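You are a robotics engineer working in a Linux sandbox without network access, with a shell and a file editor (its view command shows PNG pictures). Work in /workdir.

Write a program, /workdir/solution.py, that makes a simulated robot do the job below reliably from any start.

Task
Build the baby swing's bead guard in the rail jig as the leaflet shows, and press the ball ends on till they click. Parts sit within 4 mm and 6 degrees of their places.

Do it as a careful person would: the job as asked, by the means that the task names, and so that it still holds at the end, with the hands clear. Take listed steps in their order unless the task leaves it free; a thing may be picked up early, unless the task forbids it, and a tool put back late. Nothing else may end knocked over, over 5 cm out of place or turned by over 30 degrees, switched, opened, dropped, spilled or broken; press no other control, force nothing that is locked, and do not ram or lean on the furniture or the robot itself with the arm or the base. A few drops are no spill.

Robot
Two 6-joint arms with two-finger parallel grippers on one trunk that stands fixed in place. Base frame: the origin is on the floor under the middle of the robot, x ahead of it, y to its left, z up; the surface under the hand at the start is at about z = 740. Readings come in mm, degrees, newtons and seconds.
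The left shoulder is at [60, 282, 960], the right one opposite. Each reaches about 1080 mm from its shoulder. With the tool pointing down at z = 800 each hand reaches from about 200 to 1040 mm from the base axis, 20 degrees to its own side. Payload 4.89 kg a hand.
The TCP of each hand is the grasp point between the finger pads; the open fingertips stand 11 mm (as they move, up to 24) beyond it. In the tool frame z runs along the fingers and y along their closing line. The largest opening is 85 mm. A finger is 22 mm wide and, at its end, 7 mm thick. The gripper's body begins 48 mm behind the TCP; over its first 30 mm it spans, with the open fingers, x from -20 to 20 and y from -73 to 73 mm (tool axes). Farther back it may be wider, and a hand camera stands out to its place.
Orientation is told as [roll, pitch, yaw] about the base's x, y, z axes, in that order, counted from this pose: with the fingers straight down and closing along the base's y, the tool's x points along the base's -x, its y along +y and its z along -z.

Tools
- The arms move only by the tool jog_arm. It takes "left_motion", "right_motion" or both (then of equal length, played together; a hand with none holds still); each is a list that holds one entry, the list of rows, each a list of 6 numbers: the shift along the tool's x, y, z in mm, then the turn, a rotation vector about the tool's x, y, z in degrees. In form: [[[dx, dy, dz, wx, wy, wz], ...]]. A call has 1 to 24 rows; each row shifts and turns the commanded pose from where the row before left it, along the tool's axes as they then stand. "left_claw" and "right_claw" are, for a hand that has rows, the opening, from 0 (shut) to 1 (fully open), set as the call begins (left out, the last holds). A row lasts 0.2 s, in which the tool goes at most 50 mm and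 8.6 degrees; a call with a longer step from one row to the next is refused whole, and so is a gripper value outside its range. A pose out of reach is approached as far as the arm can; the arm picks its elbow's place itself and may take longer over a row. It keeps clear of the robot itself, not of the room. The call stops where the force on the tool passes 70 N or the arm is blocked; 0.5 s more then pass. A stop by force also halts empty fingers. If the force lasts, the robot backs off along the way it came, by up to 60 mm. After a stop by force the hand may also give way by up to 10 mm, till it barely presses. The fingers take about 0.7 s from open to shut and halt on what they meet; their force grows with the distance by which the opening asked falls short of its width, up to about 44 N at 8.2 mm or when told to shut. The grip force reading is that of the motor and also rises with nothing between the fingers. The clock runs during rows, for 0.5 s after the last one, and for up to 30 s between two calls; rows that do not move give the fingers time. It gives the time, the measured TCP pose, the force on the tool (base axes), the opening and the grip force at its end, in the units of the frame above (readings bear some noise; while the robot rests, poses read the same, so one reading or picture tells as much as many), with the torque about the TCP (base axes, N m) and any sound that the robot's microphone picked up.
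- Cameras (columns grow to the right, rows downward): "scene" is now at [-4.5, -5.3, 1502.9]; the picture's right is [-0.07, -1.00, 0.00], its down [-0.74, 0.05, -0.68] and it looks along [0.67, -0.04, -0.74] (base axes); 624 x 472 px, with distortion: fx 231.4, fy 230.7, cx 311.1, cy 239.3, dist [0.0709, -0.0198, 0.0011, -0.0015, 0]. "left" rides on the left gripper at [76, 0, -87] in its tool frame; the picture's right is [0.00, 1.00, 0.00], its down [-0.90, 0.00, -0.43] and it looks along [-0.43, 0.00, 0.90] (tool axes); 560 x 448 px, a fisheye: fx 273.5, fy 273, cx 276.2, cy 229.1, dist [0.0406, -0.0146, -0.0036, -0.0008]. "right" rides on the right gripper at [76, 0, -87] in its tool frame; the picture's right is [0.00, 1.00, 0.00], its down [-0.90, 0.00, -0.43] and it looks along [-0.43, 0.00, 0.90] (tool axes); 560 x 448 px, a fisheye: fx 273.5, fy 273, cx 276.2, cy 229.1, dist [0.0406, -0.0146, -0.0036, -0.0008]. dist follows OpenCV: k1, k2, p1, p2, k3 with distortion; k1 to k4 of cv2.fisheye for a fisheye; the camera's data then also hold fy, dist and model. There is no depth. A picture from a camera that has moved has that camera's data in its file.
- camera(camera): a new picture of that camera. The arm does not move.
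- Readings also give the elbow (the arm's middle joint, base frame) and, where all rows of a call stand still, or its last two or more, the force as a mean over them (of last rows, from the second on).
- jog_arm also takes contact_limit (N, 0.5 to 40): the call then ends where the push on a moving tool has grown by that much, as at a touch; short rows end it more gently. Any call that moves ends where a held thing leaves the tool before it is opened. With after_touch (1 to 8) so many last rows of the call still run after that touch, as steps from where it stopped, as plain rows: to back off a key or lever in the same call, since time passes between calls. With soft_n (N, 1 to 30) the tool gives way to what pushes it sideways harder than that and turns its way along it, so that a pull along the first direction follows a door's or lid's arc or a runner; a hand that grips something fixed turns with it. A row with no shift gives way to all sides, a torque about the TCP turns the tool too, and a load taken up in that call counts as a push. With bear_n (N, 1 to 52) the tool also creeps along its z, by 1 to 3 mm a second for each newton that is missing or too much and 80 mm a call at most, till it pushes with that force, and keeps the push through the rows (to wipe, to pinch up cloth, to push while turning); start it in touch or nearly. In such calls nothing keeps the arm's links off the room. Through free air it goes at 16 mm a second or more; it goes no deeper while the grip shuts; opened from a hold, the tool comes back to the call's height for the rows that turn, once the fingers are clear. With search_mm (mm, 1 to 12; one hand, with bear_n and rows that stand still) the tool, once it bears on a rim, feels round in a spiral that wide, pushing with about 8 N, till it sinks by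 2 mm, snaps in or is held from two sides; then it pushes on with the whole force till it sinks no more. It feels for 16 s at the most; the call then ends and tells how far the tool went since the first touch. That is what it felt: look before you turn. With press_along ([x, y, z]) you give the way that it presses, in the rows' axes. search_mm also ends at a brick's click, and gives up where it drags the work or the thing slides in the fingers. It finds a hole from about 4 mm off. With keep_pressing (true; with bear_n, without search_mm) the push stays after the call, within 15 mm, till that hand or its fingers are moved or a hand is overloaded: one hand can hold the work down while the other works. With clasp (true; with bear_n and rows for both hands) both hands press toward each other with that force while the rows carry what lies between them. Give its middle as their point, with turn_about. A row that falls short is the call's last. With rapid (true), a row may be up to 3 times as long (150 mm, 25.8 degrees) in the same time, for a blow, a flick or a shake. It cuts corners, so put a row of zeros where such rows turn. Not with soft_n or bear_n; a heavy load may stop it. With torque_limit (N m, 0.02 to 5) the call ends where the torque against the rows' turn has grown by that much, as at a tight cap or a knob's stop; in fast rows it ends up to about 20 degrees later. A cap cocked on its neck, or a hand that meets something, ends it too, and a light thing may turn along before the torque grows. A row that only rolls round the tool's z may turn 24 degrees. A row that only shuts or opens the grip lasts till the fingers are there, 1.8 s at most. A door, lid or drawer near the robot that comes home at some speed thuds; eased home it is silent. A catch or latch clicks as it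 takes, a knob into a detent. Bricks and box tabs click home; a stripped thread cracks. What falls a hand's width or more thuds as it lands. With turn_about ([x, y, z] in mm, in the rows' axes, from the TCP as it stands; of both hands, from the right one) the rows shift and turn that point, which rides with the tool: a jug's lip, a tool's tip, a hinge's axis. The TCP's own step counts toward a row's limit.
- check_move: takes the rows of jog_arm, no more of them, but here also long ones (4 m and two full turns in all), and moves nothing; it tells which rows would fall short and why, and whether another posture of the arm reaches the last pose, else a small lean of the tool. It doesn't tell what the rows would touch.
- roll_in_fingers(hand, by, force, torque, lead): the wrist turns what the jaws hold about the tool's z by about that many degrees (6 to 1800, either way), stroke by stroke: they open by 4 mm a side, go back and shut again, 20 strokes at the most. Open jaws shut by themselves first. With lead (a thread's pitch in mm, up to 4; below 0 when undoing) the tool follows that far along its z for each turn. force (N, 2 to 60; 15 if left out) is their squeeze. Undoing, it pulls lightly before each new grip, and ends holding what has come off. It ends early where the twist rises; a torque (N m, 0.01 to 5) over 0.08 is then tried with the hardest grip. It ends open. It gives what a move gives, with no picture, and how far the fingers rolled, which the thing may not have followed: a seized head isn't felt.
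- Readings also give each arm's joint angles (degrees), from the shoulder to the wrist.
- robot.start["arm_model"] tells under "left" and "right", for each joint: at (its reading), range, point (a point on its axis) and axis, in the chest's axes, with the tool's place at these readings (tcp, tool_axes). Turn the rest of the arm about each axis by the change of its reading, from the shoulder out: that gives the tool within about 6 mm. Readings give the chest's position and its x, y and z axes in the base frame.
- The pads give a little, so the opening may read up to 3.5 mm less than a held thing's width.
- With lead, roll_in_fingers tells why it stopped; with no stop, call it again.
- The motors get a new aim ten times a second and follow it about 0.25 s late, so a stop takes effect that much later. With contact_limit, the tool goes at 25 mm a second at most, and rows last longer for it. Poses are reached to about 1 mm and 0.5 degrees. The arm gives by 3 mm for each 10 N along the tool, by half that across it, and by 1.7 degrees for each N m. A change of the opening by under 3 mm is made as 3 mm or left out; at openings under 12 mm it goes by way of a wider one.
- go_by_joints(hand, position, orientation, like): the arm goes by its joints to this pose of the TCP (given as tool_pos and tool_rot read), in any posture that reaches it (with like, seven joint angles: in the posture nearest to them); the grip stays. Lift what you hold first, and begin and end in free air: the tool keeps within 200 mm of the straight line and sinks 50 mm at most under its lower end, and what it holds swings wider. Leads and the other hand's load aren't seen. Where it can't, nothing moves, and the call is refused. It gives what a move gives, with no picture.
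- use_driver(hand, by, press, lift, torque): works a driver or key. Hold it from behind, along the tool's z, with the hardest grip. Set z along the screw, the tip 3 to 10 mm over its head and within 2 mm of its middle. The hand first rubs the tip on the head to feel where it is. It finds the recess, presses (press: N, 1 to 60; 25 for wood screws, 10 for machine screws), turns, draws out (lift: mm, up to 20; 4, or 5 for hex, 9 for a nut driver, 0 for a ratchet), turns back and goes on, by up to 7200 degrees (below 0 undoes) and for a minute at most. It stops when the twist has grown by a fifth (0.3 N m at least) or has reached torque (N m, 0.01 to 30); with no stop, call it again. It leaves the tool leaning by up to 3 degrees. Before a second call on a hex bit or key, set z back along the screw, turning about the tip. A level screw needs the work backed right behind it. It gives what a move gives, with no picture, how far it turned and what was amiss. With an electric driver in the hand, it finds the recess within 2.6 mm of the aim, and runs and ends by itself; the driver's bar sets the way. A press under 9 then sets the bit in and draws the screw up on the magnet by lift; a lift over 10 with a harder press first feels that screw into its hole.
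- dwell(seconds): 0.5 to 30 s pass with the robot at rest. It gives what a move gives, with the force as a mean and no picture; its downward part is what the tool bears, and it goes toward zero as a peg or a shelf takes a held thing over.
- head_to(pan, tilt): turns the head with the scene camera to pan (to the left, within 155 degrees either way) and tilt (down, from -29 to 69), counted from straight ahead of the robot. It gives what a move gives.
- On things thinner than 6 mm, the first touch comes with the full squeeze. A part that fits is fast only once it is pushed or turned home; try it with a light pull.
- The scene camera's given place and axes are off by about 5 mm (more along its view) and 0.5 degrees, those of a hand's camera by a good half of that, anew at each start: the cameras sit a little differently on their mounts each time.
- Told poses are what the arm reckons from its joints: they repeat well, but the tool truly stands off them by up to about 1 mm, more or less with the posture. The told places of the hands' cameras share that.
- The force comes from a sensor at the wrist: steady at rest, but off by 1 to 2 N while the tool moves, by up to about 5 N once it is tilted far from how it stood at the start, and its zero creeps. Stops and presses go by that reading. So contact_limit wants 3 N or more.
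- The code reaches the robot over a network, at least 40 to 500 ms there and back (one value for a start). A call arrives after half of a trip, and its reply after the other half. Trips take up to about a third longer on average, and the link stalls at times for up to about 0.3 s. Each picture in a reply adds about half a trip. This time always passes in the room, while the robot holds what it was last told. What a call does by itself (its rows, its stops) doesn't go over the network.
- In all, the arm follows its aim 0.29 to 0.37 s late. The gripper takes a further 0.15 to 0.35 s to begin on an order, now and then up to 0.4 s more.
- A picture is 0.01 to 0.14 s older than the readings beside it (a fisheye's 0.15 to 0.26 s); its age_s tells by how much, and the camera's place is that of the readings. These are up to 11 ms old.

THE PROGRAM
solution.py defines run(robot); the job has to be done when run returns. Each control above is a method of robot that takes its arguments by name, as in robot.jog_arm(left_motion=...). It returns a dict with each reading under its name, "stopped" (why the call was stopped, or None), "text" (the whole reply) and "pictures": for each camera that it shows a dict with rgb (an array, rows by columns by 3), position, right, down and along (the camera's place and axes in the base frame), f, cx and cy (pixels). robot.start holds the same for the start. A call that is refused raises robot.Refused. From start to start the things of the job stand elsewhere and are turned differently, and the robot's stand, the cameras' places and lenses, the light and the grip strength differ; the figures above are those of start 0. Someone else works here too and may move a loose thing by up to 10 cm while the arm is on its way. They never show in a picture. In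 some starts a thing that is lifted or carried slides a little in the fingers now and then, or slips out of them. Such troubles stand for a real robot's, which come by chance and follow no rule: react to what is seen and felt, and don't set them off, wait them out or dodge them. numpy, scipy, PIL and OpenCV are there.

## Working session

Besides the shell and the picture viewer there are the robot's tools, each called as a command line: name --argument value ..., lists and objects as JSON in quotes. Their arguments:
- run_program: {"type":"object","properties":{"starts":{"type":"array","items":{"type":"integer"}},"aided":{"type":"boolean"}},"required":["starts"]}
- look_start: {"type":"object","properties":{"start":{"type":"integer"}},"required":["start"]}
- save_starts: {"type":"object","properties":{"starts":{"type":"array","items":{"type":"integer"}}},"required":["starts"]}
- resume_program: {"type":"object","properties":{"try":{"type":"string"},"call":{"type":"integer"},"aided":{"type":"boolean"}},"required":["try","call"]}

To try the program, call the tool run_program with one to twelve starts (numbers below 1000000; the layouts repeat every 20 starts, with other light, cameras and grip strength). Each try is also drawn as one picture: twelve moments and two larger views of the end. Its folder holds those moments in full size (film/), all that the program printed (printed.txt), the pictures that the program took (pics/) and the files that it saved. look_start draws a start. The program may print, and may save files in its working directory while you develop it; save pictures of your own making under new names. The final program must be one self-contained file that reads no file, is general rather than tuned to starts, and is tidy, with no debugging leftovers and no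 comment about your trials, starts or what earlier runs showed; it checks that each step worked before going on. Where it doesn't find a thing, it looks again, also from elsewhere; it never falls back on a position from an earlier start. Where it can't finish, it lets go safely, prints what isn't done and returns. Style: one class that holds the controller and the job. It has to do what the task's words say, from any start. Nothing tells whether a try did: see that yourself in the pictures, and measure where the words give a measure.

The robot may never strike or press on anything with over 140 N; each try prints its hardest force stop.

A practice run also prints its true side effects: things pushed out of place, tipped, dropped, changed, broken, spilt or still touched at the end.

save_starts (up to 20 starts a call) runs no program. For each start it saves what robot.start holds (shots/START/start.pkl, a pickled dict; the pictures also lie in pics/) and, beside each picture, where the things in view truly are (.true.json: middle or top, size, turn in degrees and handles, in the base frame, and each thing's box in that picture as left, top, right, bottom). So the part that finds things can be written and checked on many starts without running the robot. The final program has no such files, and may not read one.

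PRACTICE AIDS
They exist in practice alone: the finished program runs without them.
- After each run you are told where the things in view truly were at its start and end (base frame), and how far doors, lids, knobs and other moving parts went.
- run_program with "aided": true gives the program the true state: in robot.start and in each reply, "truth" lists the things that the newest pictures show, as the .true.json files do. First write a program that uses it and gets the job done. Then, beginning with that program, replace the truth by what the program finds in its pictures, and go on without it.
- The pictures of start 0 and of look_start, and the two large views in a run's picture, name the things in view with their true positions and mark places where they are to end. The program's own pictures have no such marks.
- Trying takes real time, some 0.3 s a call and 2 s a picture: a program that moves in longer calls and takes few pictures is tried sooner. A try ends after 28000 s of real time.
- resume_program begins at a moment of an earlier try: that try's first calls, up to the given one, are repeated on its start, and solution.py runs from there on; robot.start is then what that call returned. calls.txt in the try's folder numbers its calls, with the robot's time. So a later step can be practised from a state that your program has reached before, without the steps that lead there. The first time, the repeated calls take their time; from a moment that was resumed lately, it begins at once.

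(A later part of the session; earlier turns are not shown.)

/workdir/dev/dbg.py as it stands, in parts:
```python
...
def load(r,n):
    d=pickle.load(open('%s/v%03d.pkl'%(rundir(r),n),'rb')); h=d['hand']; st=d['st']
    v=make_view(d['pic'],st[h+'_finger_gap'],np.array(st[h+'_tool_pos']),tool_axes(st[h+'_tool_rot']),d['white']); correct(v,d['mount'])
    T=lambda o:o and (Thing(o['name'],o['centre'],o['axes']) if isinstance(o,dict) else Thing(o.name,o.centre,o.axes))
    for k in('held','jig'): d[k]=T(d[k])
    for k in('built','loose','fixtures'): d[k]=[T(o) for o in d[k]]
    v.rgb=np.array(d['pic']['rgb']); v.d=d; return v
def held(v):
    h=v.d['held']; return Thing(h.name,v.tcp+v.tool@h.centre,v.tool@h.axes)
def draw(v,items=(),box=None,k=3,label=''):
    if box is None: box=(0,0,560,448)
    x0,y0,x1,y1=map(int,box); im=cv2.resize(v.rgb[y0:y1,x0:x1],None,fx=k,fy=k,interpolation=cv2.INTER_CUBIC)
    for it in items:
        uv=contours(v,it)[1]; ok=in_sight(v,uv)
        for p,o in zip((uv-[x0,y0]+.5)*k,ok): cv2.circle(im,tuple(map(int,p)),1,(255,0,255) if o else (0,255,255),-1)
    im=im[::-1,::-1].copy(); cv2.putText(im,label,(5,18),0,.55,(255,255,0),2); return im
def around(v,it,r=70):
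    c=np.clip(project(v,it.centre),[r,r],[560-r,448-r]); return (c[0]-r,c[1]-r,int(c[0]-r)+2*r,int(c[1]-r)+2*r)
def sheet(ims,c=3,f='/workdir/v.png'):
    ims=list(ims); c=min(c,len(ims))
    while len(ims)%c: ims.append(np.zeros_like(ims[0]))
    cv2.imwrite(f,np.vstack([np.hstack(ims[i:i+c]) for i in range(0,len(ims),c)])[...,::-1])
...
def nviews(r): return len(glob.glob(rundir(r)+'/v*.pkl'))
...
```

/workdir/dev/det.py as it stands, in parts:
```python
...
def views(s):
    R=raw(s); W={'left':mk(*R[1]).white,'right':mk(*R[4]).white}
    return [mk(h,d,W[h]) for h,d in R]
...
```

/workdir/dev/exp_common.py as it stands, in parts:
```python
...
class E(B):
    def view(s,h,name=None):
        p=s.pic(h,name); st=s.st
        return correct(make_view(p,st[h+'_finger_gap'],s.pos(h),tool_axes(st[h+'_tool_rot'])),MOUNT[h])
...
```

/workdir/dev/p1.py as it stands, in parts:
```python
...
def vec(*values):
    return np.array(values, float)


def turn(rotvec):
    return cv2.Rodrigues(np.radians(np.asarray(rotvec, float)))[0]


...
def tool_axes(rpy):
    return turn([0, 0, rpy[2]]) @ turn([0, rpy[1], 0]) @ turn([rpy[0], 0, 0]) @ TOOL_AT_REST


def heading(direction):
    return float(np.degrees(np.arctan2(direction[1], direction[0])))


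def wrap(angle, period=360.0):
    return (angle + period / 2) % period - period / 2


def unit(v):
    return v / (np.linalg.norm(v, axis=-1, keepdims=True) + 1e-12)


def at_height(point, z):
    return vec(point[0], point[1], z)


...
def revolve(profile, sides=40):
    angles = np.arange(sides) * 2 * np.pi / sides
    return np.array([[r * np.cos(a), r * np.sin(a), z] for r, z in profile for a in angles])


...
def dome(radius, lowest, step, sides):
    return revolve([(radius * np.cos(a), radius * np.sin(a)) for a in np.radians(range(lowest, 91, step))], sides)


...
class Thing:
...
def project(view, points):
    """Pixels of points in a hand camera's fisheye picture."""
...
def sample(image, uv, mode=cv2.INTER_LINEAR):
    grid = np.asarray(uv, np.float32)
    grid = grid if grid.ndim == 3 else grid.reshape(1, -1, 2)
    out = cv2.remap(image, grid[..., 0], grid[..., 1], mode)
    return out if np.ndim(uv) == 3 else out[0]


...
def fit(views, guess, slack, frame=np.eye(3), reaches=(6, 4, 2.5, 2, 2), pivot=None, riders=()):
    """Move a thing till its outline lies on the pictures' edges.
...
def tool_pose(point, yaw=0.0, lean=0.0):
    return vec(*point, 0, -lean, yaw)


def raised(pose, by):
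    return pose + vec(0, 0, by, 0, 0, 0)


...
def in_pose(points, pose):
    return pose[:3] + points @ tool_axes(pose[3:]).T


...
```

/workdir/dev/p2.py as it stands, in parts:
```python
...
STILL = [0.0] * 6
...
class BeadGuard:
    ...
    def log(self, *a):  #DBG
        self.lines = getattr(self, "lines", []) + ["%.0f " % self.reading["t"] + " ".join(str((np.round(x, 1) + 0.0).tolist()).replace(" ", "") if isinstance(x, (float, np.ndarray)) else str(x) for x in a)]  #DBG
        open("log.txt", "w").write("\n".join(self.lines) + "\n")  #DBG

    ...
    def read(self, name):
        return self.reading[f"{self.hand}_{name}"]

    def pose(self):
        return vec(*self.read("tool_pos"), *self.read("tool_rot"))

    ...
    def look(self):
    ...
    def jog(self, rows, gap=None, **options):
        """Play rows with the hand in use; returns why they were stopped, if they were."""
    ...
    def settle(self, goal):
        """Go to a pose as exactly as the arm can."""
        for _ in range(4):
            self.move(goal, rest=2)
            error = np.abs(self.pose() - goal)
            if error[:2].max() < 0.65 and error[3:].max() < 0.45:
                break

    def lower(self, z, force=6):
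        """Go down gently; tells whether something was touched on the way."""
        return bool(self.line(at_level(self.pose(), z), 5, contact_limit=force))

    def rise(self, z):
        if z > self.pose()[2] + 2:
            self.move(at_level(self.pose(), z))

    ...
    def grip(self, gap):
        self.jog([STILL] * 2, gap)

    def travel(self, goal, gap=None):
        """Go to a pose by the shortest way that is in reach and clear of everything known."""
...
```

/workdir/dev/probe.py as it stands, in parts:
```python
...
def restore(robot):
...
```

resume_program --try "022_start239" --call 549

```text
start 239: the program ran to its end; ended at 1010 s after 17 calls; force stops 0; side effects: none; picture: runs/026_start239/film.png
truly, at the start (base frame, mm): dark bottom rail middle [399.0, -97.0, 753.0], turned -173.0 degrees; green disc bead middle [592.0, -296.0, 748.0], turned -8.0 degrees; blue barrel bead middle [413.0, -357.0, 753.0], turned 42.0 degrees; green disc bead middle [478.0, 8.0, 748.0], turned 154.0 degrees; plain barrel bead middle [301.0, -25.0, 753.0], turned -96.0 degrees; yellow disc bead middle [418.0, 212.0, 748.0], turned -174.0 degrees; plain barrel bead middle [335.0, 66.0, 753.0], turned -147.0 degrees; red cube bead middle [541.0, 189.0, 753.0], turned -177.0 degrees; plain barrel bead middle [631.0, 174.0, 753.0], turned 143.0 degrees; red cube bead middle [513.0, 111.0, 753.0], turned 54.0 degrees; blue barrel bead middle [484.0, -276.0, 753.0], turned -118.0 degrees; red cube bead middle [638.0, 237.0, 753.0], turned 124.0 degrees; blue barrel bead middle [756.0, -400.0, 753.0], turned 169.0 degrees; pale top rail middle [689.0, -6.0, 750.0], turned -92.0 degrees; guard spindle middle [673.0, -315.0, 821.0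], turned -76.0 degrees; guard spindle middle [716.0, -304.0, 821.0], turned -76.0 degrees
truly, at the end (base frame, mm): dark bottom rail middle [599.0, -69.0, 765.0], turned -90.0 degrees; green disc bead middle [599.0, -149.0, 786.0], turned -36.0 degrees; blue barrel bead middle [601.0, 10.0, 859.0], turned 42.0 degrees; green disc bead middle [600.0, 11.0, 786.0], turned 122.0 degrees; plain barrel bead middle [600.0, 11.0, 807.0], turned -103.0 degrees; yellow disc bead middle [600.0, -69.0, 812.0], turned 164.0 degrees; plain barrel bead middle [599.0, -149.0, 807.0], turned 99.0 degrees; red cube bead middle [600.0, 11.0, 833.0], turned -179.0 degrees; plain barrel bead middle [600.0, -69.0, 833.0], turned 81.0 degrees; red cube bead middle [600.0, -69.0, 859.0], turned 89.0 degrees; blue barrel bead middle [600.0, -70.0, 791.0], turned -155.0 degrees; red cube bead middle [600.0, -149.0, 833.0], turned 105.0 degrees; blue barrel bead middle [600.0, -150.0, 859.0], turned -178.0 degrees; pale top rail middle [600.0, -70.0, 882.0], turned -90.0 degrees; guard spindle middle [599.0, -149.0, 830.0], turned -68.0 degrees; ball end middle [600.0, -69.0, 905.0], turned 93.0 degrees
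[ 485.01004364 -154.99319229  754.        ] [ 4.860e+02 -1.557e+02  8.262e+02  0.000e+00 -1.000e-01 -1.000e-01]
touch False [ 4.463e+02 -1.547e+02  7.690e+02  0.000e+00 -2.990e+01  4.000e-01]
[ 4.651e+02 -1.553e+02  7.689e+02  0.000e+00 -2.990e+01 -1.000e-01] [-1.3, -0.3, 0.3]
[ 4.822e+02 -1.543e+02  7.691e+02  0.000e+00 -2.990e+01 -1.000e-01] [-0.4, -0.6, 0.6]
[ 5.005e+02 -1.552e+02  7.694e+02  0.000e+00 -2.990e+01 -1.000e-01] [-0.8, -0.5, 0.3]
[ 5.127e+02 -1.553e+02  7.691e+02  1.000e-01 -2.970e+01 -2.000e-01] [-17.0, 2.5, 1.7]
```

```bash
cd /workdir && cat > dev/vw.py <<'E'
# python vw.py RUN [box] views...
from dbg import *
r=sys.argv[1]; ns=list(map(int,sys.argv[2:])) or range(1,nviews(r)+1)
sheet([draw(load(r,n),[],(176,188,376,388),k=2,label=str(n)) for n in ns],4)
E
cd dev && python vw.py 026_start239
```

```text
(no output)
```

View /workdir/v.png

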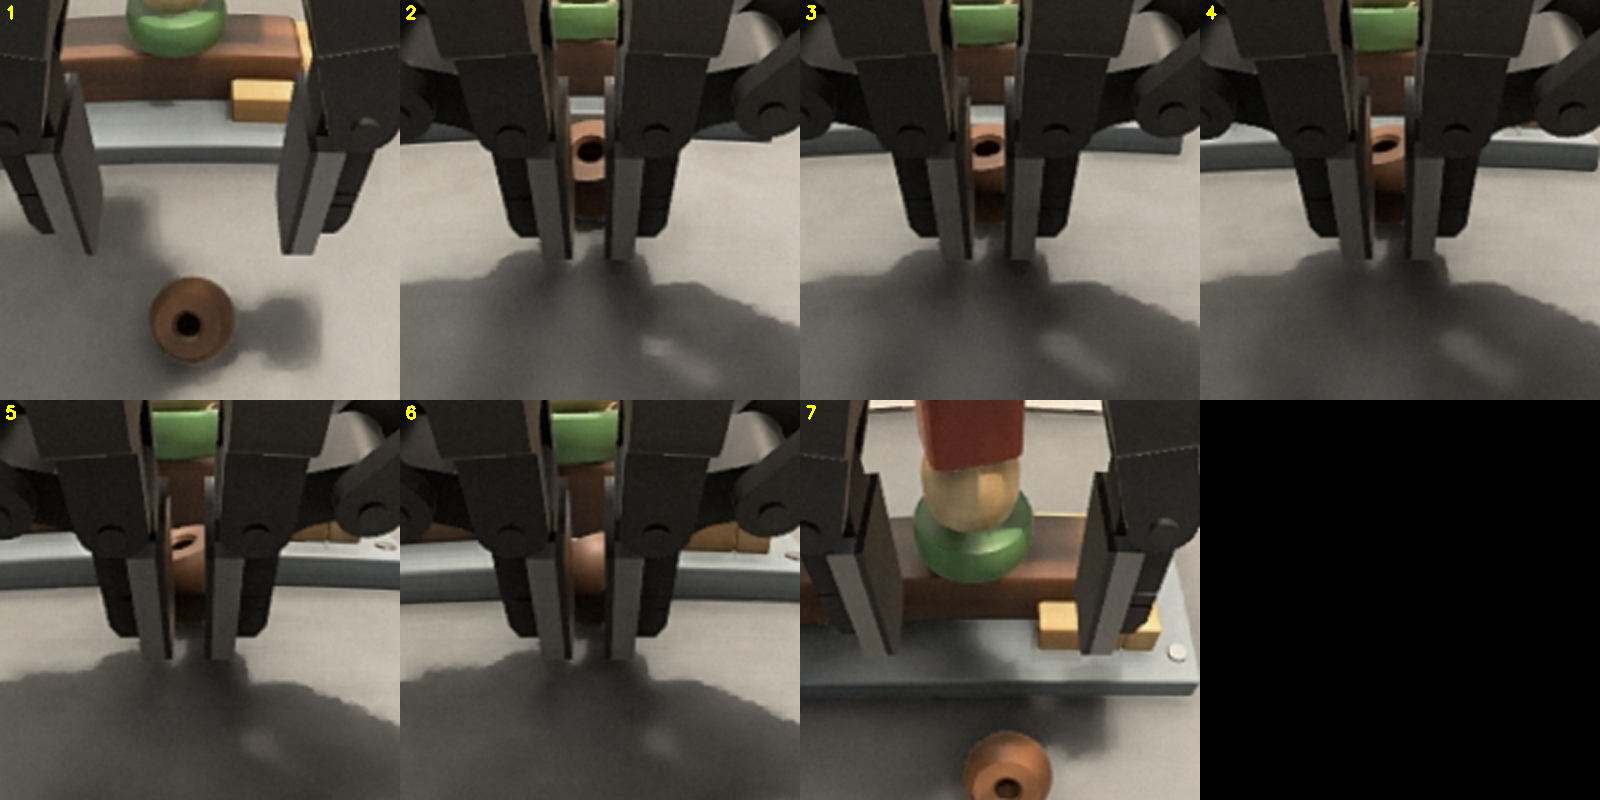

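```bash
cd /workdir && cat > dev/holefn.py <<'E'
def find_hole(view, ball):
    """The way in which a ball's hole points if the view shows it: it is a dark spot in a lighter ring."""
    ways = unit(dome(1, -84, 6, 60))
    ways = ways[ways @ unit(view.origin - ball.centre) > 0.35]
    across = unit(np.cross(ways, [0.3, 0.1, 0.2]))
    rings = revolve([(1, 0)], 12)[:, :2] @ np.stack([across, np.cross(ways, across)], 1)
    spot, rim = (np.log(sample(view.colour, project(view, ball.centre + 10.5 * ways[:, None] + radius * rings))[..., 2] + 5)
                 for radius in (2.2, 6.2))
    depth = np.percentile(rim, 15, axis=1) - spot.mean(1)
    return ways[depth.argmax()], depth.max()
E
cat > dev/t13.py <<'E'
from dbg import *
exec(open('holefn.py').read())
def show(r,n,it):
    v=load(r,n); it=it or held(v)
    f=fit([v],it,[4,4,0,0,0,0],reaches=(10,6,4,2.5,2))
    h,d=find_hole(v,f); print(r,n,f.centre.round(1),'tilt %.0f az %.0f depth %.2f sup %.2f'%(np.degrees(np.arccos(h[2])),heading(h),d,f.support),'tool x az %.0f'%heading(v.tool[:,0]))
for r,n,p in [('022_start239',118,(537.3,-203.8)),('022_start239',134,(485,-155)),('022_start239',150,(702.4,-48)),('022_start239',167,(687.1,-125.5)),('022_start239',183,(482.4,-154.7))]:
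    show(r,n,Thing('ball',(*p,754))); show(r,n+1,None)
import re
ds=[]
for f in sorted(glob.glob('/workdir/runs/02[02]_start*/log.txt')):
    r=f.split('/')[3]; L=open(f).read().split('\n')
    for i,l in enumerate(L):
        m=re.search(r'measure ball \[(\S+?),(\S+?),750.5\].*sup (\S+)',l)
        if m and float(m.group(3))>0.55 and 'view' in L[i-1] and not (r=='022_start239' and int(l.split()[0])>700):
            v=load(r,int(L[i-1].split()[-1])); ds.append((round(float(find_hole(v,Thing('ball',(float(m.group(1)),float(m.group(2)),750.5)))[1]),2),r,L[i-1].split()[-1]))
print(len(ds),sorted(ds)[-8:])
E
cd dev && python t13.py
```

```text
022_start239 118 [ 535.2 -203.8  754. ] tilt 36 az 168 depth 1.71 sup 0.95 tool x az 180
022_start239 119 [ 539.3 -204.9  750.5] tilt 36 az 162 depth 1.36 sup 0.44 tool x az 180
022_start239 134 [ 484.2 -155.9  754. ] tilt 36 az 174 depth 1.87 sup 0.62 tool x az 180
022_start239 135 [ 485.8 -156.1  750.5] tilt 36 az 168 depth 1.51 sup 0.57 tool x az 180
022_start239 150 [703.3 -48.7 754. ] tilt 54 az 0 depth 0.81 sup 0.77 tool x az -30
022_start239 151 [702.3 -47.6 750.5] tilt 54 az -12 depth 0.69 sup 0.56 tool x az -30
022_start239 167 [ 688.2 -124.1  754. ] tilt 42 az 54 depth 1.02 sup 0.78 tool x az 45
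022_start239 168 [ 687.  -126.5  750.5] tilt 42 az 60 depth 1.19 sup 0.55 tool x az 45
022_start239 183 [ 481.4 -155.5  754. ] tilt 42 az -150 depth 1.39 sup 0.65 tool x az -135
022_start239 184 [ 483.1 -153.9  750.5] tilt 42 az -150 depth 1.63 sup 0.71 tool x az -135
83 [(0.06, '022_start246', '105'), (0.07, '020_start227', '102'), (0.07, '022_start246', '101'), (0.09, '022_start242', '94'), (0.66, '022_start242', '184'), (0.67, '022_start242', '136'), (1.39, '022_start242', '152'), (1.96, '022_start238', '136')]
```

```bash
cd /workdir && cat > dev/t13.py <<'E'
from dbg import *
exec(open('holefn.py').read())
ims=[]
def show(r,n,it):
    v=load(r,n); it=it or held(v)
    f=fit([v],it,[4,4,0,0,0,0],reaches=(10,6,4,2.5,2))
    if f.seen<.9 or f.support<.5: return
    h,d=find_hole(v,f); print(r,n,f.centre.round(1),'tilt %.0f az %.0f depth %.2f sup %.2f'%(np.degrees(np.arccos(h[2])),heading(h),d,f.support),'tool x az %.0f'%heading(v.tool[:,0]),'cam az %.0f'%heading(v.origin-f.centre),'dist %.0f'%np.linalg.norm(v.origin-f.centre))
    ims.append(draw(v,[],around(v,f,25),k=6,label='%s %d'%(r[-3:],n)))
for n in range(139,151): show('022_start239',n,Thing('ball',(702.4,-48,754)))
for n in range(156,168): show('022_start239',n,Thing('ball',(687.1,-125.5,754)))
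for n in range(172,184): show('022_start239',n,Thing('ball',(482.4,-154.7,754)))
sheet(ims,6)
E
cd dev && python t13.py
```

```text
022_start239 139 [702.9 -47.8 754. ] tilt 30 az -36 depth -0.00 sup 0.60 tool x az -180 cam az -152 dist 431
022_start239 141 [702.3 -48.  754. ] tilt 48 az -24 depth 0.13 sup 0.77 tool x az 180 cam az 132 dist 407
022_start239 142 [702.6 -47.  754. ] tilt 48 az 6 depth 0.23 sup 0.85 tool x az -180 cam az 93 dist 509
022_start239 145 [702.5 -48.7 754. ] tilt 78 az 180 depth 0.07 sup 0.77 tool x az 180 cam az -132 dist 408
022_start239 146 [702.5 -48.7 754. ] tilt 48 az -6 depth 0.15 sup 0.69 tool x az 180 cam az -93 dist 511
022_start239 149 [702.7 -47.9 754. ] tilt 30 az -30 depth -0.03 sup 0.60 tool x az 180 cam az -152 dist 431
022_start239 150 [703.3 -48.7 754. ] tilt 54 az 0 depth 0.81 sup 0.77 tool x az -30 cam az -30 dist 183
022_start239 157 [ 685.3 -126.8  754. ] tilt 30 az -90 depth 0.04 sup 0.56 tool x az -180 cam az -174 dist 533
022_start239 158 [ 687.3 -124.9  754. ] tilt 36 az 48 depth 0.18 sup 0.93 tool x az 180 cam az -167 dist 418
022_start239 159 [ 688. -124.  754.] tilt 24 az 126 depth -0.02 sup 0.75 tool x az 180 cam az -107 dist 475
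022_start239 162 [ 687.4 -124.1  754. ] tilt 42 az 66 depth 0.91 sup 1.00 tool x az 180 cam az 133 dist 450
022_start239 163 [ 687.7 -122.8  754. ] tilt 42 az 66 depth 1.09 sup 0.88 tool x az 180 cam az 102 dist 562
022_start239 165 [ 688.6 -124.2  754. ] tilt 30 az 72 depth 0.27 sup 0.81 tool x az 180 cam az 177 dist 393
022_start239 167 [ 688.2 -124.1  754. ] tilt 42 az 54 depth 1.02 sup 0.78 tool x az 45 cam az 46 dist 173
022_start239 173 [ 480.5 -155.5  754. ] tilt 36 az -156 depth 0.62 sup 1.00 tool x az -180 cam az 126 dist 423
022_start239 174 [ 482.1 -155.3  754. ] tilt 24 az -156 depth 0.08 sup 0.83 tool x az 180 cam az 56 dist 420
022_start239 176 [ 481.1 -153.7  754. ] tilt 30 az -162 depth 0.18 sup 0.88 tool x az -180 cam az 101 dist 533
022_start239 177 [ 480.6 -155.8  754. ] tilt 42 az -156 depth 1.16 sup 1.00 tool x az 180 cam az -149 dist 404
022_start239 178 [ 481.4 -155.7  754. ] tilt 30 az -138 depth 0.32 sup 1.00 tool x az -180 cam az -33 dist 400
022_start239 180 [ 480.7 -155.4  754. ] tilt 36 az -144 depth 0.73 sup 0.96 tool x az 180 cam az -104 dist 482
022_start239 183 [ 481.4 -155.5  754. ] tilt 42 az -150 depth 1.39 sup 0.65 tool x az -135 cam az -136 dist 176
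```

View /workdir/v.png

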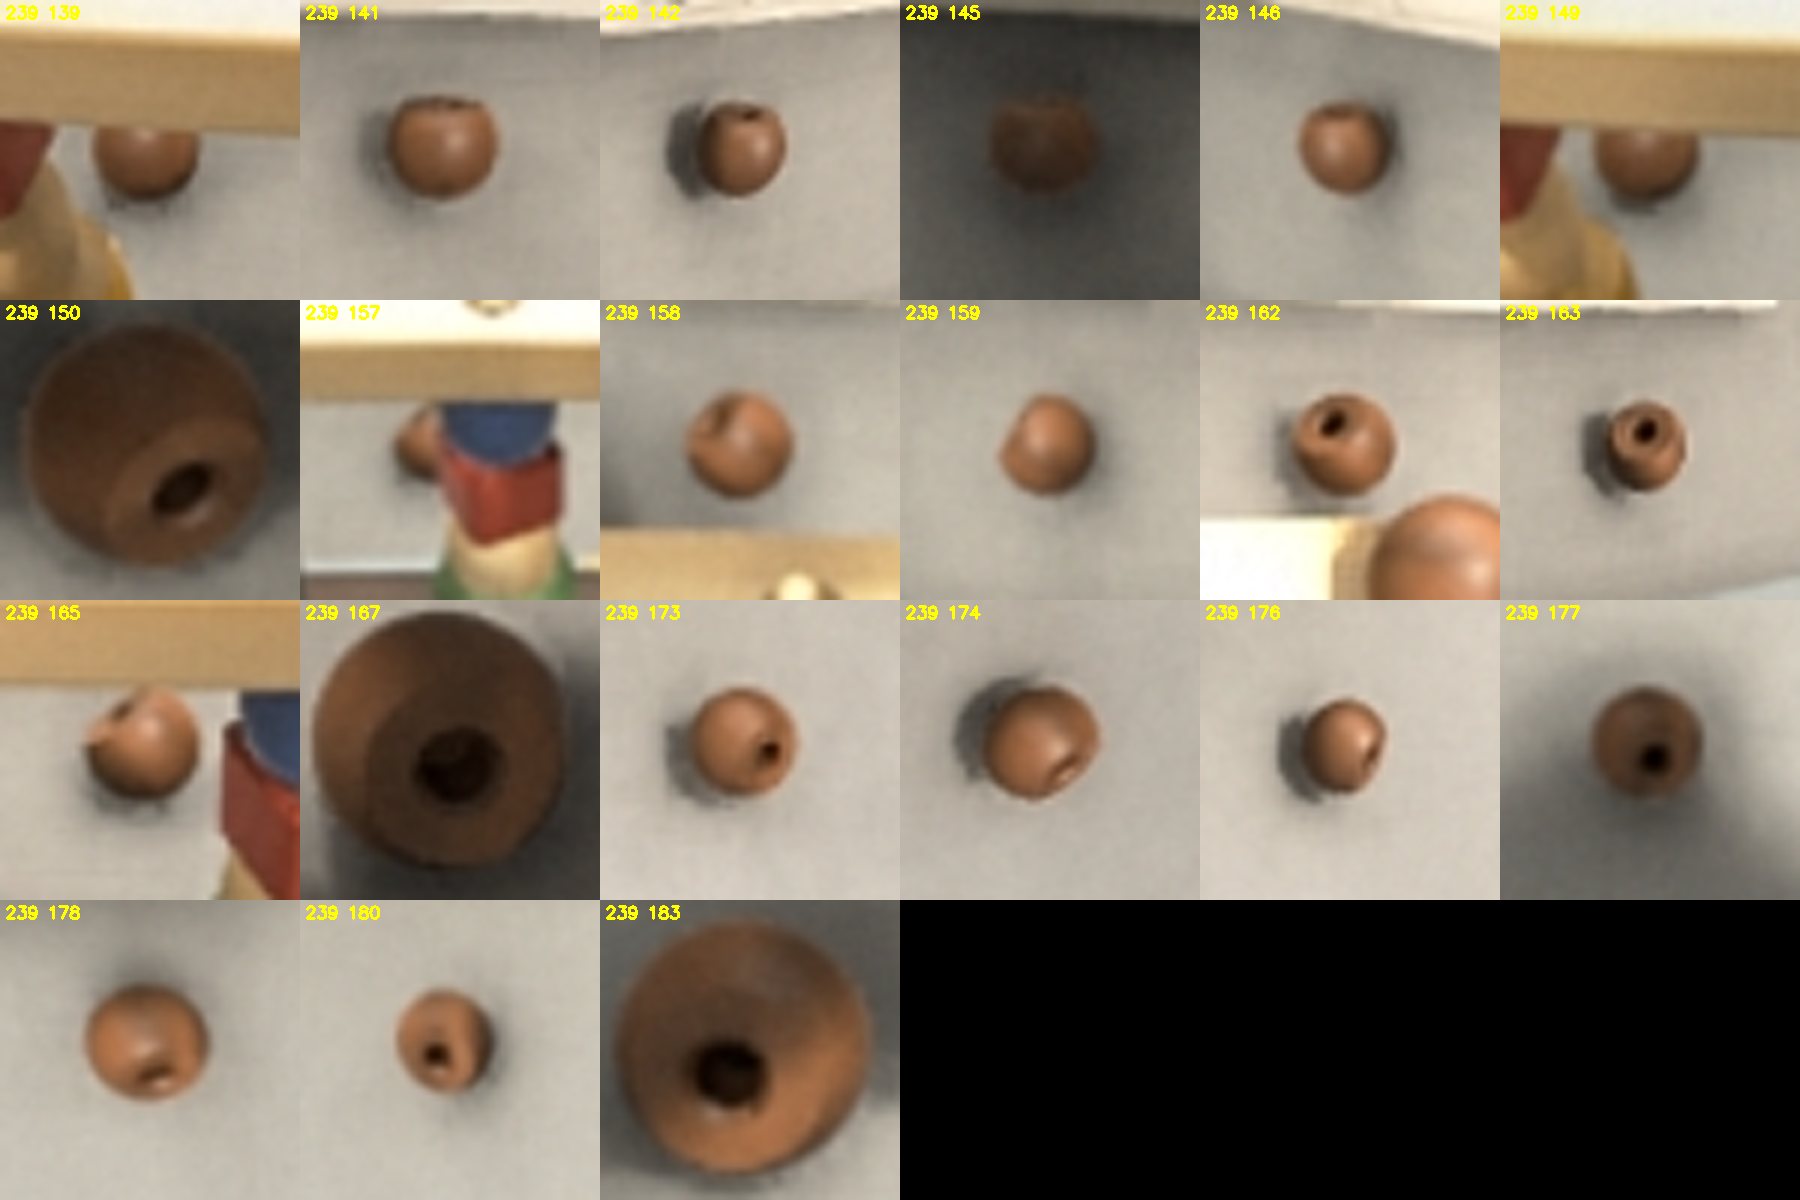

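```bash
cd /workdir && cat dev/holefn.py > dev/e3.py && cat >> dev/e3.py <<'E'
def run(robot):
    b=restore(robot)
    ball=[i for i in b.loose if i.name=='ball'][0]
    b.loose.remove(ball)
    c=ball.centre.copy(); c[2]=754
    def gp(c,yaw,lean): return tool_pose(c-14*tool_axes([0,-lean,yaw])[:,2]+vec(0,0,1.5),yaw,lean)
    def see(c,yaw):
        b.travel(tool_pose(c+vec(0,0,76),yaw),50)
        v=b.look(); f=fit([v],Thing('ball',c),[8,8,0,0,0,0],reaches=(16,10,6,4,2.5,2)); h,d=find_hole(v,f)
        print('see',f.centre.round(1),'tilt %.0f az %.0f depth %.2f sup %.2f'%(np.degrees(np.arccos(h[2])),heading(h),d,f.support))
        return f.centre,h
    c,h=see(c,0)
    spot=vec(440,0,754)
    for l1,l2 in ((0,30),(-30,35),(-45,40)):
        yaw=wrap(heading(h)-180)
        g=gp(c,yaw,l1)
        b.travel(raised(g,50),42); b.settle(raised(g,25)); print('touch',b.lower(g[2]),b.pose()); b.grip(0); print('gap',b.read('finger_gap'))
        b.rise(830)
        g=gp(spot,-80,l2)
        b.travel(raised(g,30)); b.look(); print('touch',b.lower(g[2]-6,4),b.pose(),g)
        b.grip(42); b.look(); b.jog([STILL]*15); b.look()
        b.rise(830)
        c,h=see(spot,-80)
E
python dev/probe.py 022_start239 134 dev/e3.py
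```

```text
(no output)
```

resume_program --try "022_start239" --call 549

```text
start 239: the program ran to its end; ended at 1071 s after 53 calls; force stops 0; side effects: none; picture: runs/027_start239/film.png
truly, at the start (base frame, mm): dark bottom rail middle [399.0, -97.0, 753.0], turned -173.0 degrees; green disc bead middle [592.0, -296.0, 748.0], turned -8.0 degrees; blue barrel bead middle [413.0, -357.0, 753.0], turned 42.0 degrees; green disc bead middle [478.0, 8.0, 748.0], turned 154.0 degrees; plain barrel bead middle [301.0, -25.0, 753.0], turned -96.0 degrees; yellow disc bead middle [418.0, 212.0, 748.0], turned -174.0 degrees; plain barrel bead middle [335.0, 66.0, 753.0], turned -147.0 degrees; red cube bead middle [541.0, 189.0, 753.0], turned -177.0 degrees; plain barrel bead middle [631.0, 174.0, 753.0], turned 143.0 degrees; red cube bead middle [513.0, 111.0, 753.0], turned 54.0 degrees; blue barrel bead middle [484.0, -276.0, 753.0], turned -118.0 degrees; red cube bead middle [638.0, 237.0, 753.0], turned 124.0 degrees; blue barrel bead middle [756.0, -400.0, 753.0], turned 169.0 degrees; pale top rail middle [689.0, -6.0, 750.0], turned -92.0 degrees; guard spindle middle [673.0, -315.0, 821.0], turned -76.0 degrees; guard spindle middle [716.0, -304.0, 821.0], turned -76.0 degrees
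truly, at the end (base frame, mm): dark bottom rail middle [599.0, -69.0, 765.0], turned -90.0 degrees; green disc bead middle [599.0, -149.0, 786.0], turned -36.0 degrees; blue barrel bead middle [601.0, 10.0, 859.0], turned 42.0 degrees; green disc bead middle [600.0, 11.0, 786.0], turned 122.0 degrees; plain barrel bead middle [600.0, 11.0, 807.0], turned -103.0 degrees; yellow disc bead middle [600.0, -69.0, 812.0], turned 164.0 degrees; plain barrel bead middle [599.0, -149.0, 807.0], turned 99.0 degrees; red cube bead middle [600.0, 11.0, 833.0], turned -179.0 degrees; plain barrel bead middle [600.0, -69.0, 833.0], turned 81.0 degrees; red cube bead middle [600.0, -69.0, 859.0], turned 89.0 degrees; blue barrel bead middle [600.0, -70.0, 791.0], turned -155.0 degrees; red cube bead middle [600.0, -149.0, 833.0], turned 105.0 degrees; blue barrel bead middle [600.0, -150.0, 859.0], turned -178.0 degrees; pale top rail middle [600.0, -70.0, 882.0], turned -90.0 degrees; guard spindle middle [599.0, -149.0, 830.0], turned -68.0 degrees; ball end middle [600.0, -69.0, 905.0], turned 93.0 degrees
see [ 483.7 -156.   754. ] tilt 30 az 174 depth 1.96 sup 0.87
touch False [ 4.832e+02 -1.560e+02  7.700e+02  0.000e+00  2.000e-01 -6.200e+00]
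gap 27.2
touch True [ 4.384e+02  6.200e+00  7.675e+02  2.000e-01 -2.990e+01 -7.990e+01] [438.78446276   6.89365427 767.62435565   0.         -30.
 -80.        ]
see [433.9  -7.9 754. ] tilt 42 az 120 depth 1.79 sup 0.85
touch False [ 4.375e+02 -1.370e+01  7.678e+02 -1.000e-01  3.040e+01 -6.010e+01]
gap 27.6
touch True [439.1   7.4 765.7   0.  -35.2 -80. ] [438.60559296   7.9080753  766.96812862   0.         -35.
 -80.        ]
see [441.1   3.5 754. ] tilt 72 az 84 depth 0.01 sup 0.18
touch False [ 4.401e+02 -6.300e+00  7.654e+02 -2.000e-01  4.530e+01 -9.620e+01]
gap 0.0
touch True [ 4.379e+02  8.300e+00  7.654e+02 -1.000e-01 -4.010e+01 -8.030e+01] [438.43733544   8.8623111  766.2246222    0.         -40.
 -80.        ]
see [441.8   3.6 754. ] tilt 84 az 90 depth 0.01 sup 0.10
```

```bash
cd /workdir && ls runs | tail -3 && cd dev && python - <<'E'
from dbg import *
r='027_start239'
sheet([draw(load(r,n),[],(126,88,426,388),k=1.5 and 1,label=str(n)) for n in range(1,nviews(r)+1)],5)
E
```

```text
025_start246
026_start239
027_start239
```

View /workdir/v.png

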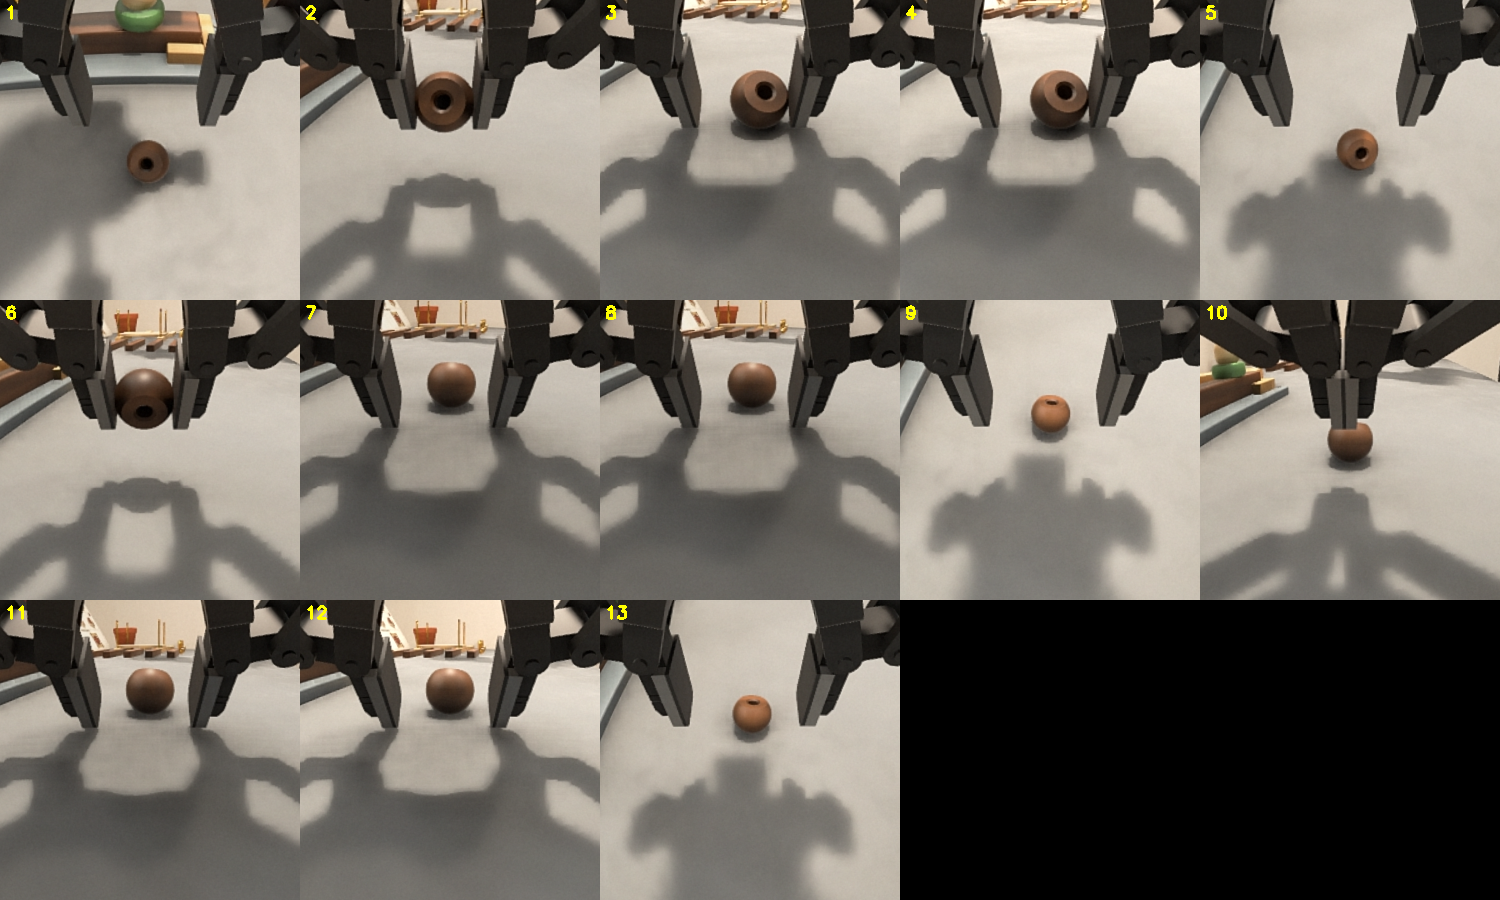

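```bash
cd /workdir && cat dev/holefn.py > dev/e3.py && cat >> dev/e3.py <<'E'
def run(robot):
    b=restore(robot)
    ball=[i for i in b.loose if i.name=='ball'][0]
    b.loose.remove(ball)
    c=ball.centre.copy(); c[2]=754
    def gp(c,yaw,lean): return tool_pose(c-18*tool_axes([0,-lean,yaw])[:,2],yaw,lean)
    def see(c,tag,sl=[8,8,0,0,0,0],tool=False):
        v=b.look(); f=fit([v],Thing('ball',c,turn([180,0,0])),sl,v.tool if tool else np.eye(3),reaches=(16,10,6,4,2.5,2)); h,d=find_hole(v,f)
        print(tag,f.centre.round(1),((f.centre-v.tcp)@v.tool).round(1),'tilt %.0f az %.0f depth %.2f sup %.2f'%(np.degrees(np.arccos(h[2])),heading(h),d,f.support),b.read('finger_gap'),b.read('finger_force'),b.read('ft_force'),b.pose()[:3])
        return f.centre,h
    c,h=see(c,'first')
    for claw,force in ((25,4),(22,8),(0,12)):
        g=gp(c,0,0)
        b.travel(raised(g,30),42); b.settle(raised(g,25)); b.lower(g[2]); b.jog([STILL]*6,claw)
        see(in_pose(vec(0,0,18),b.pose()),'gripped %d'%claw,[6,0.5,0,0,0,0],True)
        for dx in (-10,20,-10):
            n=int(abs(dx)/2)
            b.jog([STILL]*3+[[-np.sign(dx)*2.0,0,0,0,0,0]]*n,bear_n=force)
            c,h=see(at_height(b.pose()[:3],754),' dragged %d'%dx,[8,0.5,0,0,0,0],True)
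        b.grip(42); b.rise(830)
        c,h=see(c,'free')
E
python dev/probe.py 022_start239 134 dev/e3.py
```

```text
(no output)
```

resume_program --try "022_start239" --call 549

```text
start 239: the program ran to its end; ended at 1055 s after 48 calls; force stops 0; side effects: none; picture: runs/028_start239/film.png
truly, at the start (base frame, mm): dark bottom rail middle [399.0, -97.0, 753.0], turned -173.0 degrees; green disc bead middle [592.0, -296.0, 748.0], turned -8.0 degrees; blue barrel bead middle [413.0, -357.0, 753.0], turned 42.0 degrees; green disc bead middle [478.0, 8.0, 748.0], turned 154.0 degrees; plain barrel bead middle [301.0, -25.0, 753.0], turned -96.0 degrees; yellow disc bead middle [418.0, 212.0, 748.0], turned -174.0 degrees; plain barrel bead middle [335.0, 66.0, 753.0], turned -147.0 degrees; red cube bead middle [541.0, 189.0, 753.0], turned -177.0 degrees; plain barrel bead middle [631.0, 174.0, 753.0], turned 143.0 degrees; red cube bead middle [513.0, 111.0, 753.0], turned 54.0 degrees; blue barrel bead middle [484.0, -276.0, 753.0], turned -118.0 degrees; red cube bead middle [638.0, 237.0, 753.0], turned 124.0 degrees; blue barrel bead middle [756.0, -400.0, 753.0], turned 169.0 degrees; pale top rail middle [689.0, -6.0, 750.0], turned -92.0 degrees; guard spindle middle [673.0, -315.0, 821.0], turned -76.0 degrees; guard spindle middle [716.0, -304.0, 821.0], turned -76.0 degrees
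truly, at the end (base frame, mm): dark bottom rail middle [599.0, -69.0, 765.0], turned -90.0 degrees; green disc bead middle [599.0, -149.0, 786.0], turned -36.0 degrees; blue barrel bead middle [601.0, 10.0, 859.0], turned 42.0 degrees; green disc bead middle [600.0, 11.0, 786.0], turned 122.0 degrees; plain barrel bead middle [600.0, 11.0, 807.0], turned -103.0 degrees; yellow disc bead middle [600.0, -69.0, 812.0], turned 164.0 degrees; plain barrel bead middle [599.0, -149.0, 807.0], turned 99.0 degrees; red cube bead middle [600.0, 11.0, 833.0], turned -179.0 degrees; plain barrel bead middle [600.0, -69.0, 833.0], turned 81.0 degrees; red cube bead middle [600.0, -69.0, 859.0], turned 89.0 degrees; blue barrel bead middle [600.0, -70.0, 791.0], turned -155.0 degrees; red cube bead middle [600.0, -149.0, 833.0], turned 105.0 degrees; blue barrel bead middle [600.0, -150.0, 859.0], turned -178.0 degrees; pale top rail middle [600.0, -70.0, 882.0], turned -90.0 degrees; guard spindle middle [599.0, -149.0, 830.0], turned -68.0 degrees; ball end middle [600.0, -69.0, 905.0], turned 93.0 degrees
first [ 483.5 -156.   754. ] [ 2.6 -0.2 72.3] tilt 30 az 168 depth 1.69 sup 0.73 42.4 0.0 [-1.9, 1.0, 0.0] [ 486.  -155.8  826.3]
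gripped 25 [ 484.1 -156.5  754.6] [-0.2 -0.2 18. ] tilt 36 az 162 depth 1.32 sup 0.98 27.2 9.3 [-1.8, 0.6, 0.6] [ 484.  -156.3  772.6]
 dragged -10 [ 474.6 -156.7  754. ] [-0.5 -0.2 17.2] tilt 54 az 162 depth 1.94 sup 0.93 27.2 9.0 [0.3, -0.4, 2.6] [ 474.1 -156.5  771.2]
 dragged 20 [ 492.4 -156.7  754. ] [ 0.7 -0.2 14.8] tilt 12 az 144 depth 1.29 sup 0.94 27.2 8.5 [-2.4, 0.7, 2.6] [ 493.2 -156.5  768.8]
 dragged -10 [ 484.1 -156.7  754. ] [ 0.3 -0.1 13.6] tilt 36 az 156 depth 1.22 sup 0.94 27.2 8.4 [0.3, -0.7, 3.7] [ 484.4 -156.6  767.6]
free [ 482.6 -158.7  754. ] [ 0.4 -2.2 76.4] tilt 30 az 168 depth 1.73 sup 0.92 42.4 0.0 [-1.5, 0.2, -0.5] [ 483.2 -156.5  830.4]
gripped 22 [ 482.1 -158.9  753.5] [-0.  -0.2 18. ] tilt 36 az 174 depth 1.44 sup 0.96 27.6 18.7 [-0.8, 0.0, 0.9] [ 482.1 -158.6  771.5]
 dragged -10 [ 473.7 -159.3  754. ] [-0.3  0.  16.4] tilt 54 az 168 depth 1.89 sup 0.89 27.2 18.7 [0.8, 1.0, 7.0] [ 473.2 -159.2  770.4]
 dragged 20 [ 491.3 -159.4  754. ] [ 0.9 -0.  13.2] tilt 12 az 66 depth 1.48 sup 0.83 27.2 18.5 [-3.7, 0.0, 4.2] [ 492.2 -159.3  767.2]
 dragged -10 [ 483.5 -159.3  754. ] [ 0.1 -0.  10.8] tilt 18 az 150 depth 1.26 sup 0.98 27.2 18.0 [0.8, 0.5, 5.9] [ 483.6 -159.2  764.8]
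free [ 479.4 -161.1  754. ] [ 2.7 -1.5 72.9] tilt 36 az 174 depth 1.94 sup 0.92 42.0 0.1 [-1.5, -0.5, -0.3] [ 481.6 -159.1  826.9]
gripped 0 [ 478.9 -160.6  753.9] [ 0.1 -0.  18. ] tilt 36 az 174 depth 1.53 sup 0.95 27.6 32.9 [-0.8, 0.0, -0.7] [ 479.  -160.6  771.9]
 dragged -10 [ 472.1 -161.   754. ] [ 0.9  0.3 16.8] tilt 42 az 168 depth 1.20 sup 0.93 27.6 32.6 [5.9, 0.2, 11.9] [ 472.8 -161.3  770.8]
 dragged 20 [ 487.8 -161.3  754. ] [ 0.8 -0.4 13.8] tilt 18 az 18 depth 0.73 sup 0.71 27.2 32.8 [-6.1, 0.8, 9.6] [ 488.6 -160.9  767.8]
 dragged -10 [ 482.3 -160.9  754. ] [ 0.3 -0.3 12.8] tilt 12 az 126 depth 1.65 sup 0.94 27.2 33.4 [2.6, 0.6, 11.3] [ 482.5 -160.6  766.8]
free [ 486.3 -160.6  754. ] [-6.3 -0.1 70.2] tilt 18 az 48 depth 1.58 sup 0.97 41.6 0.1 [-1.6, 0.3, -0.4] [ 480.  -160.6  824.2]
```

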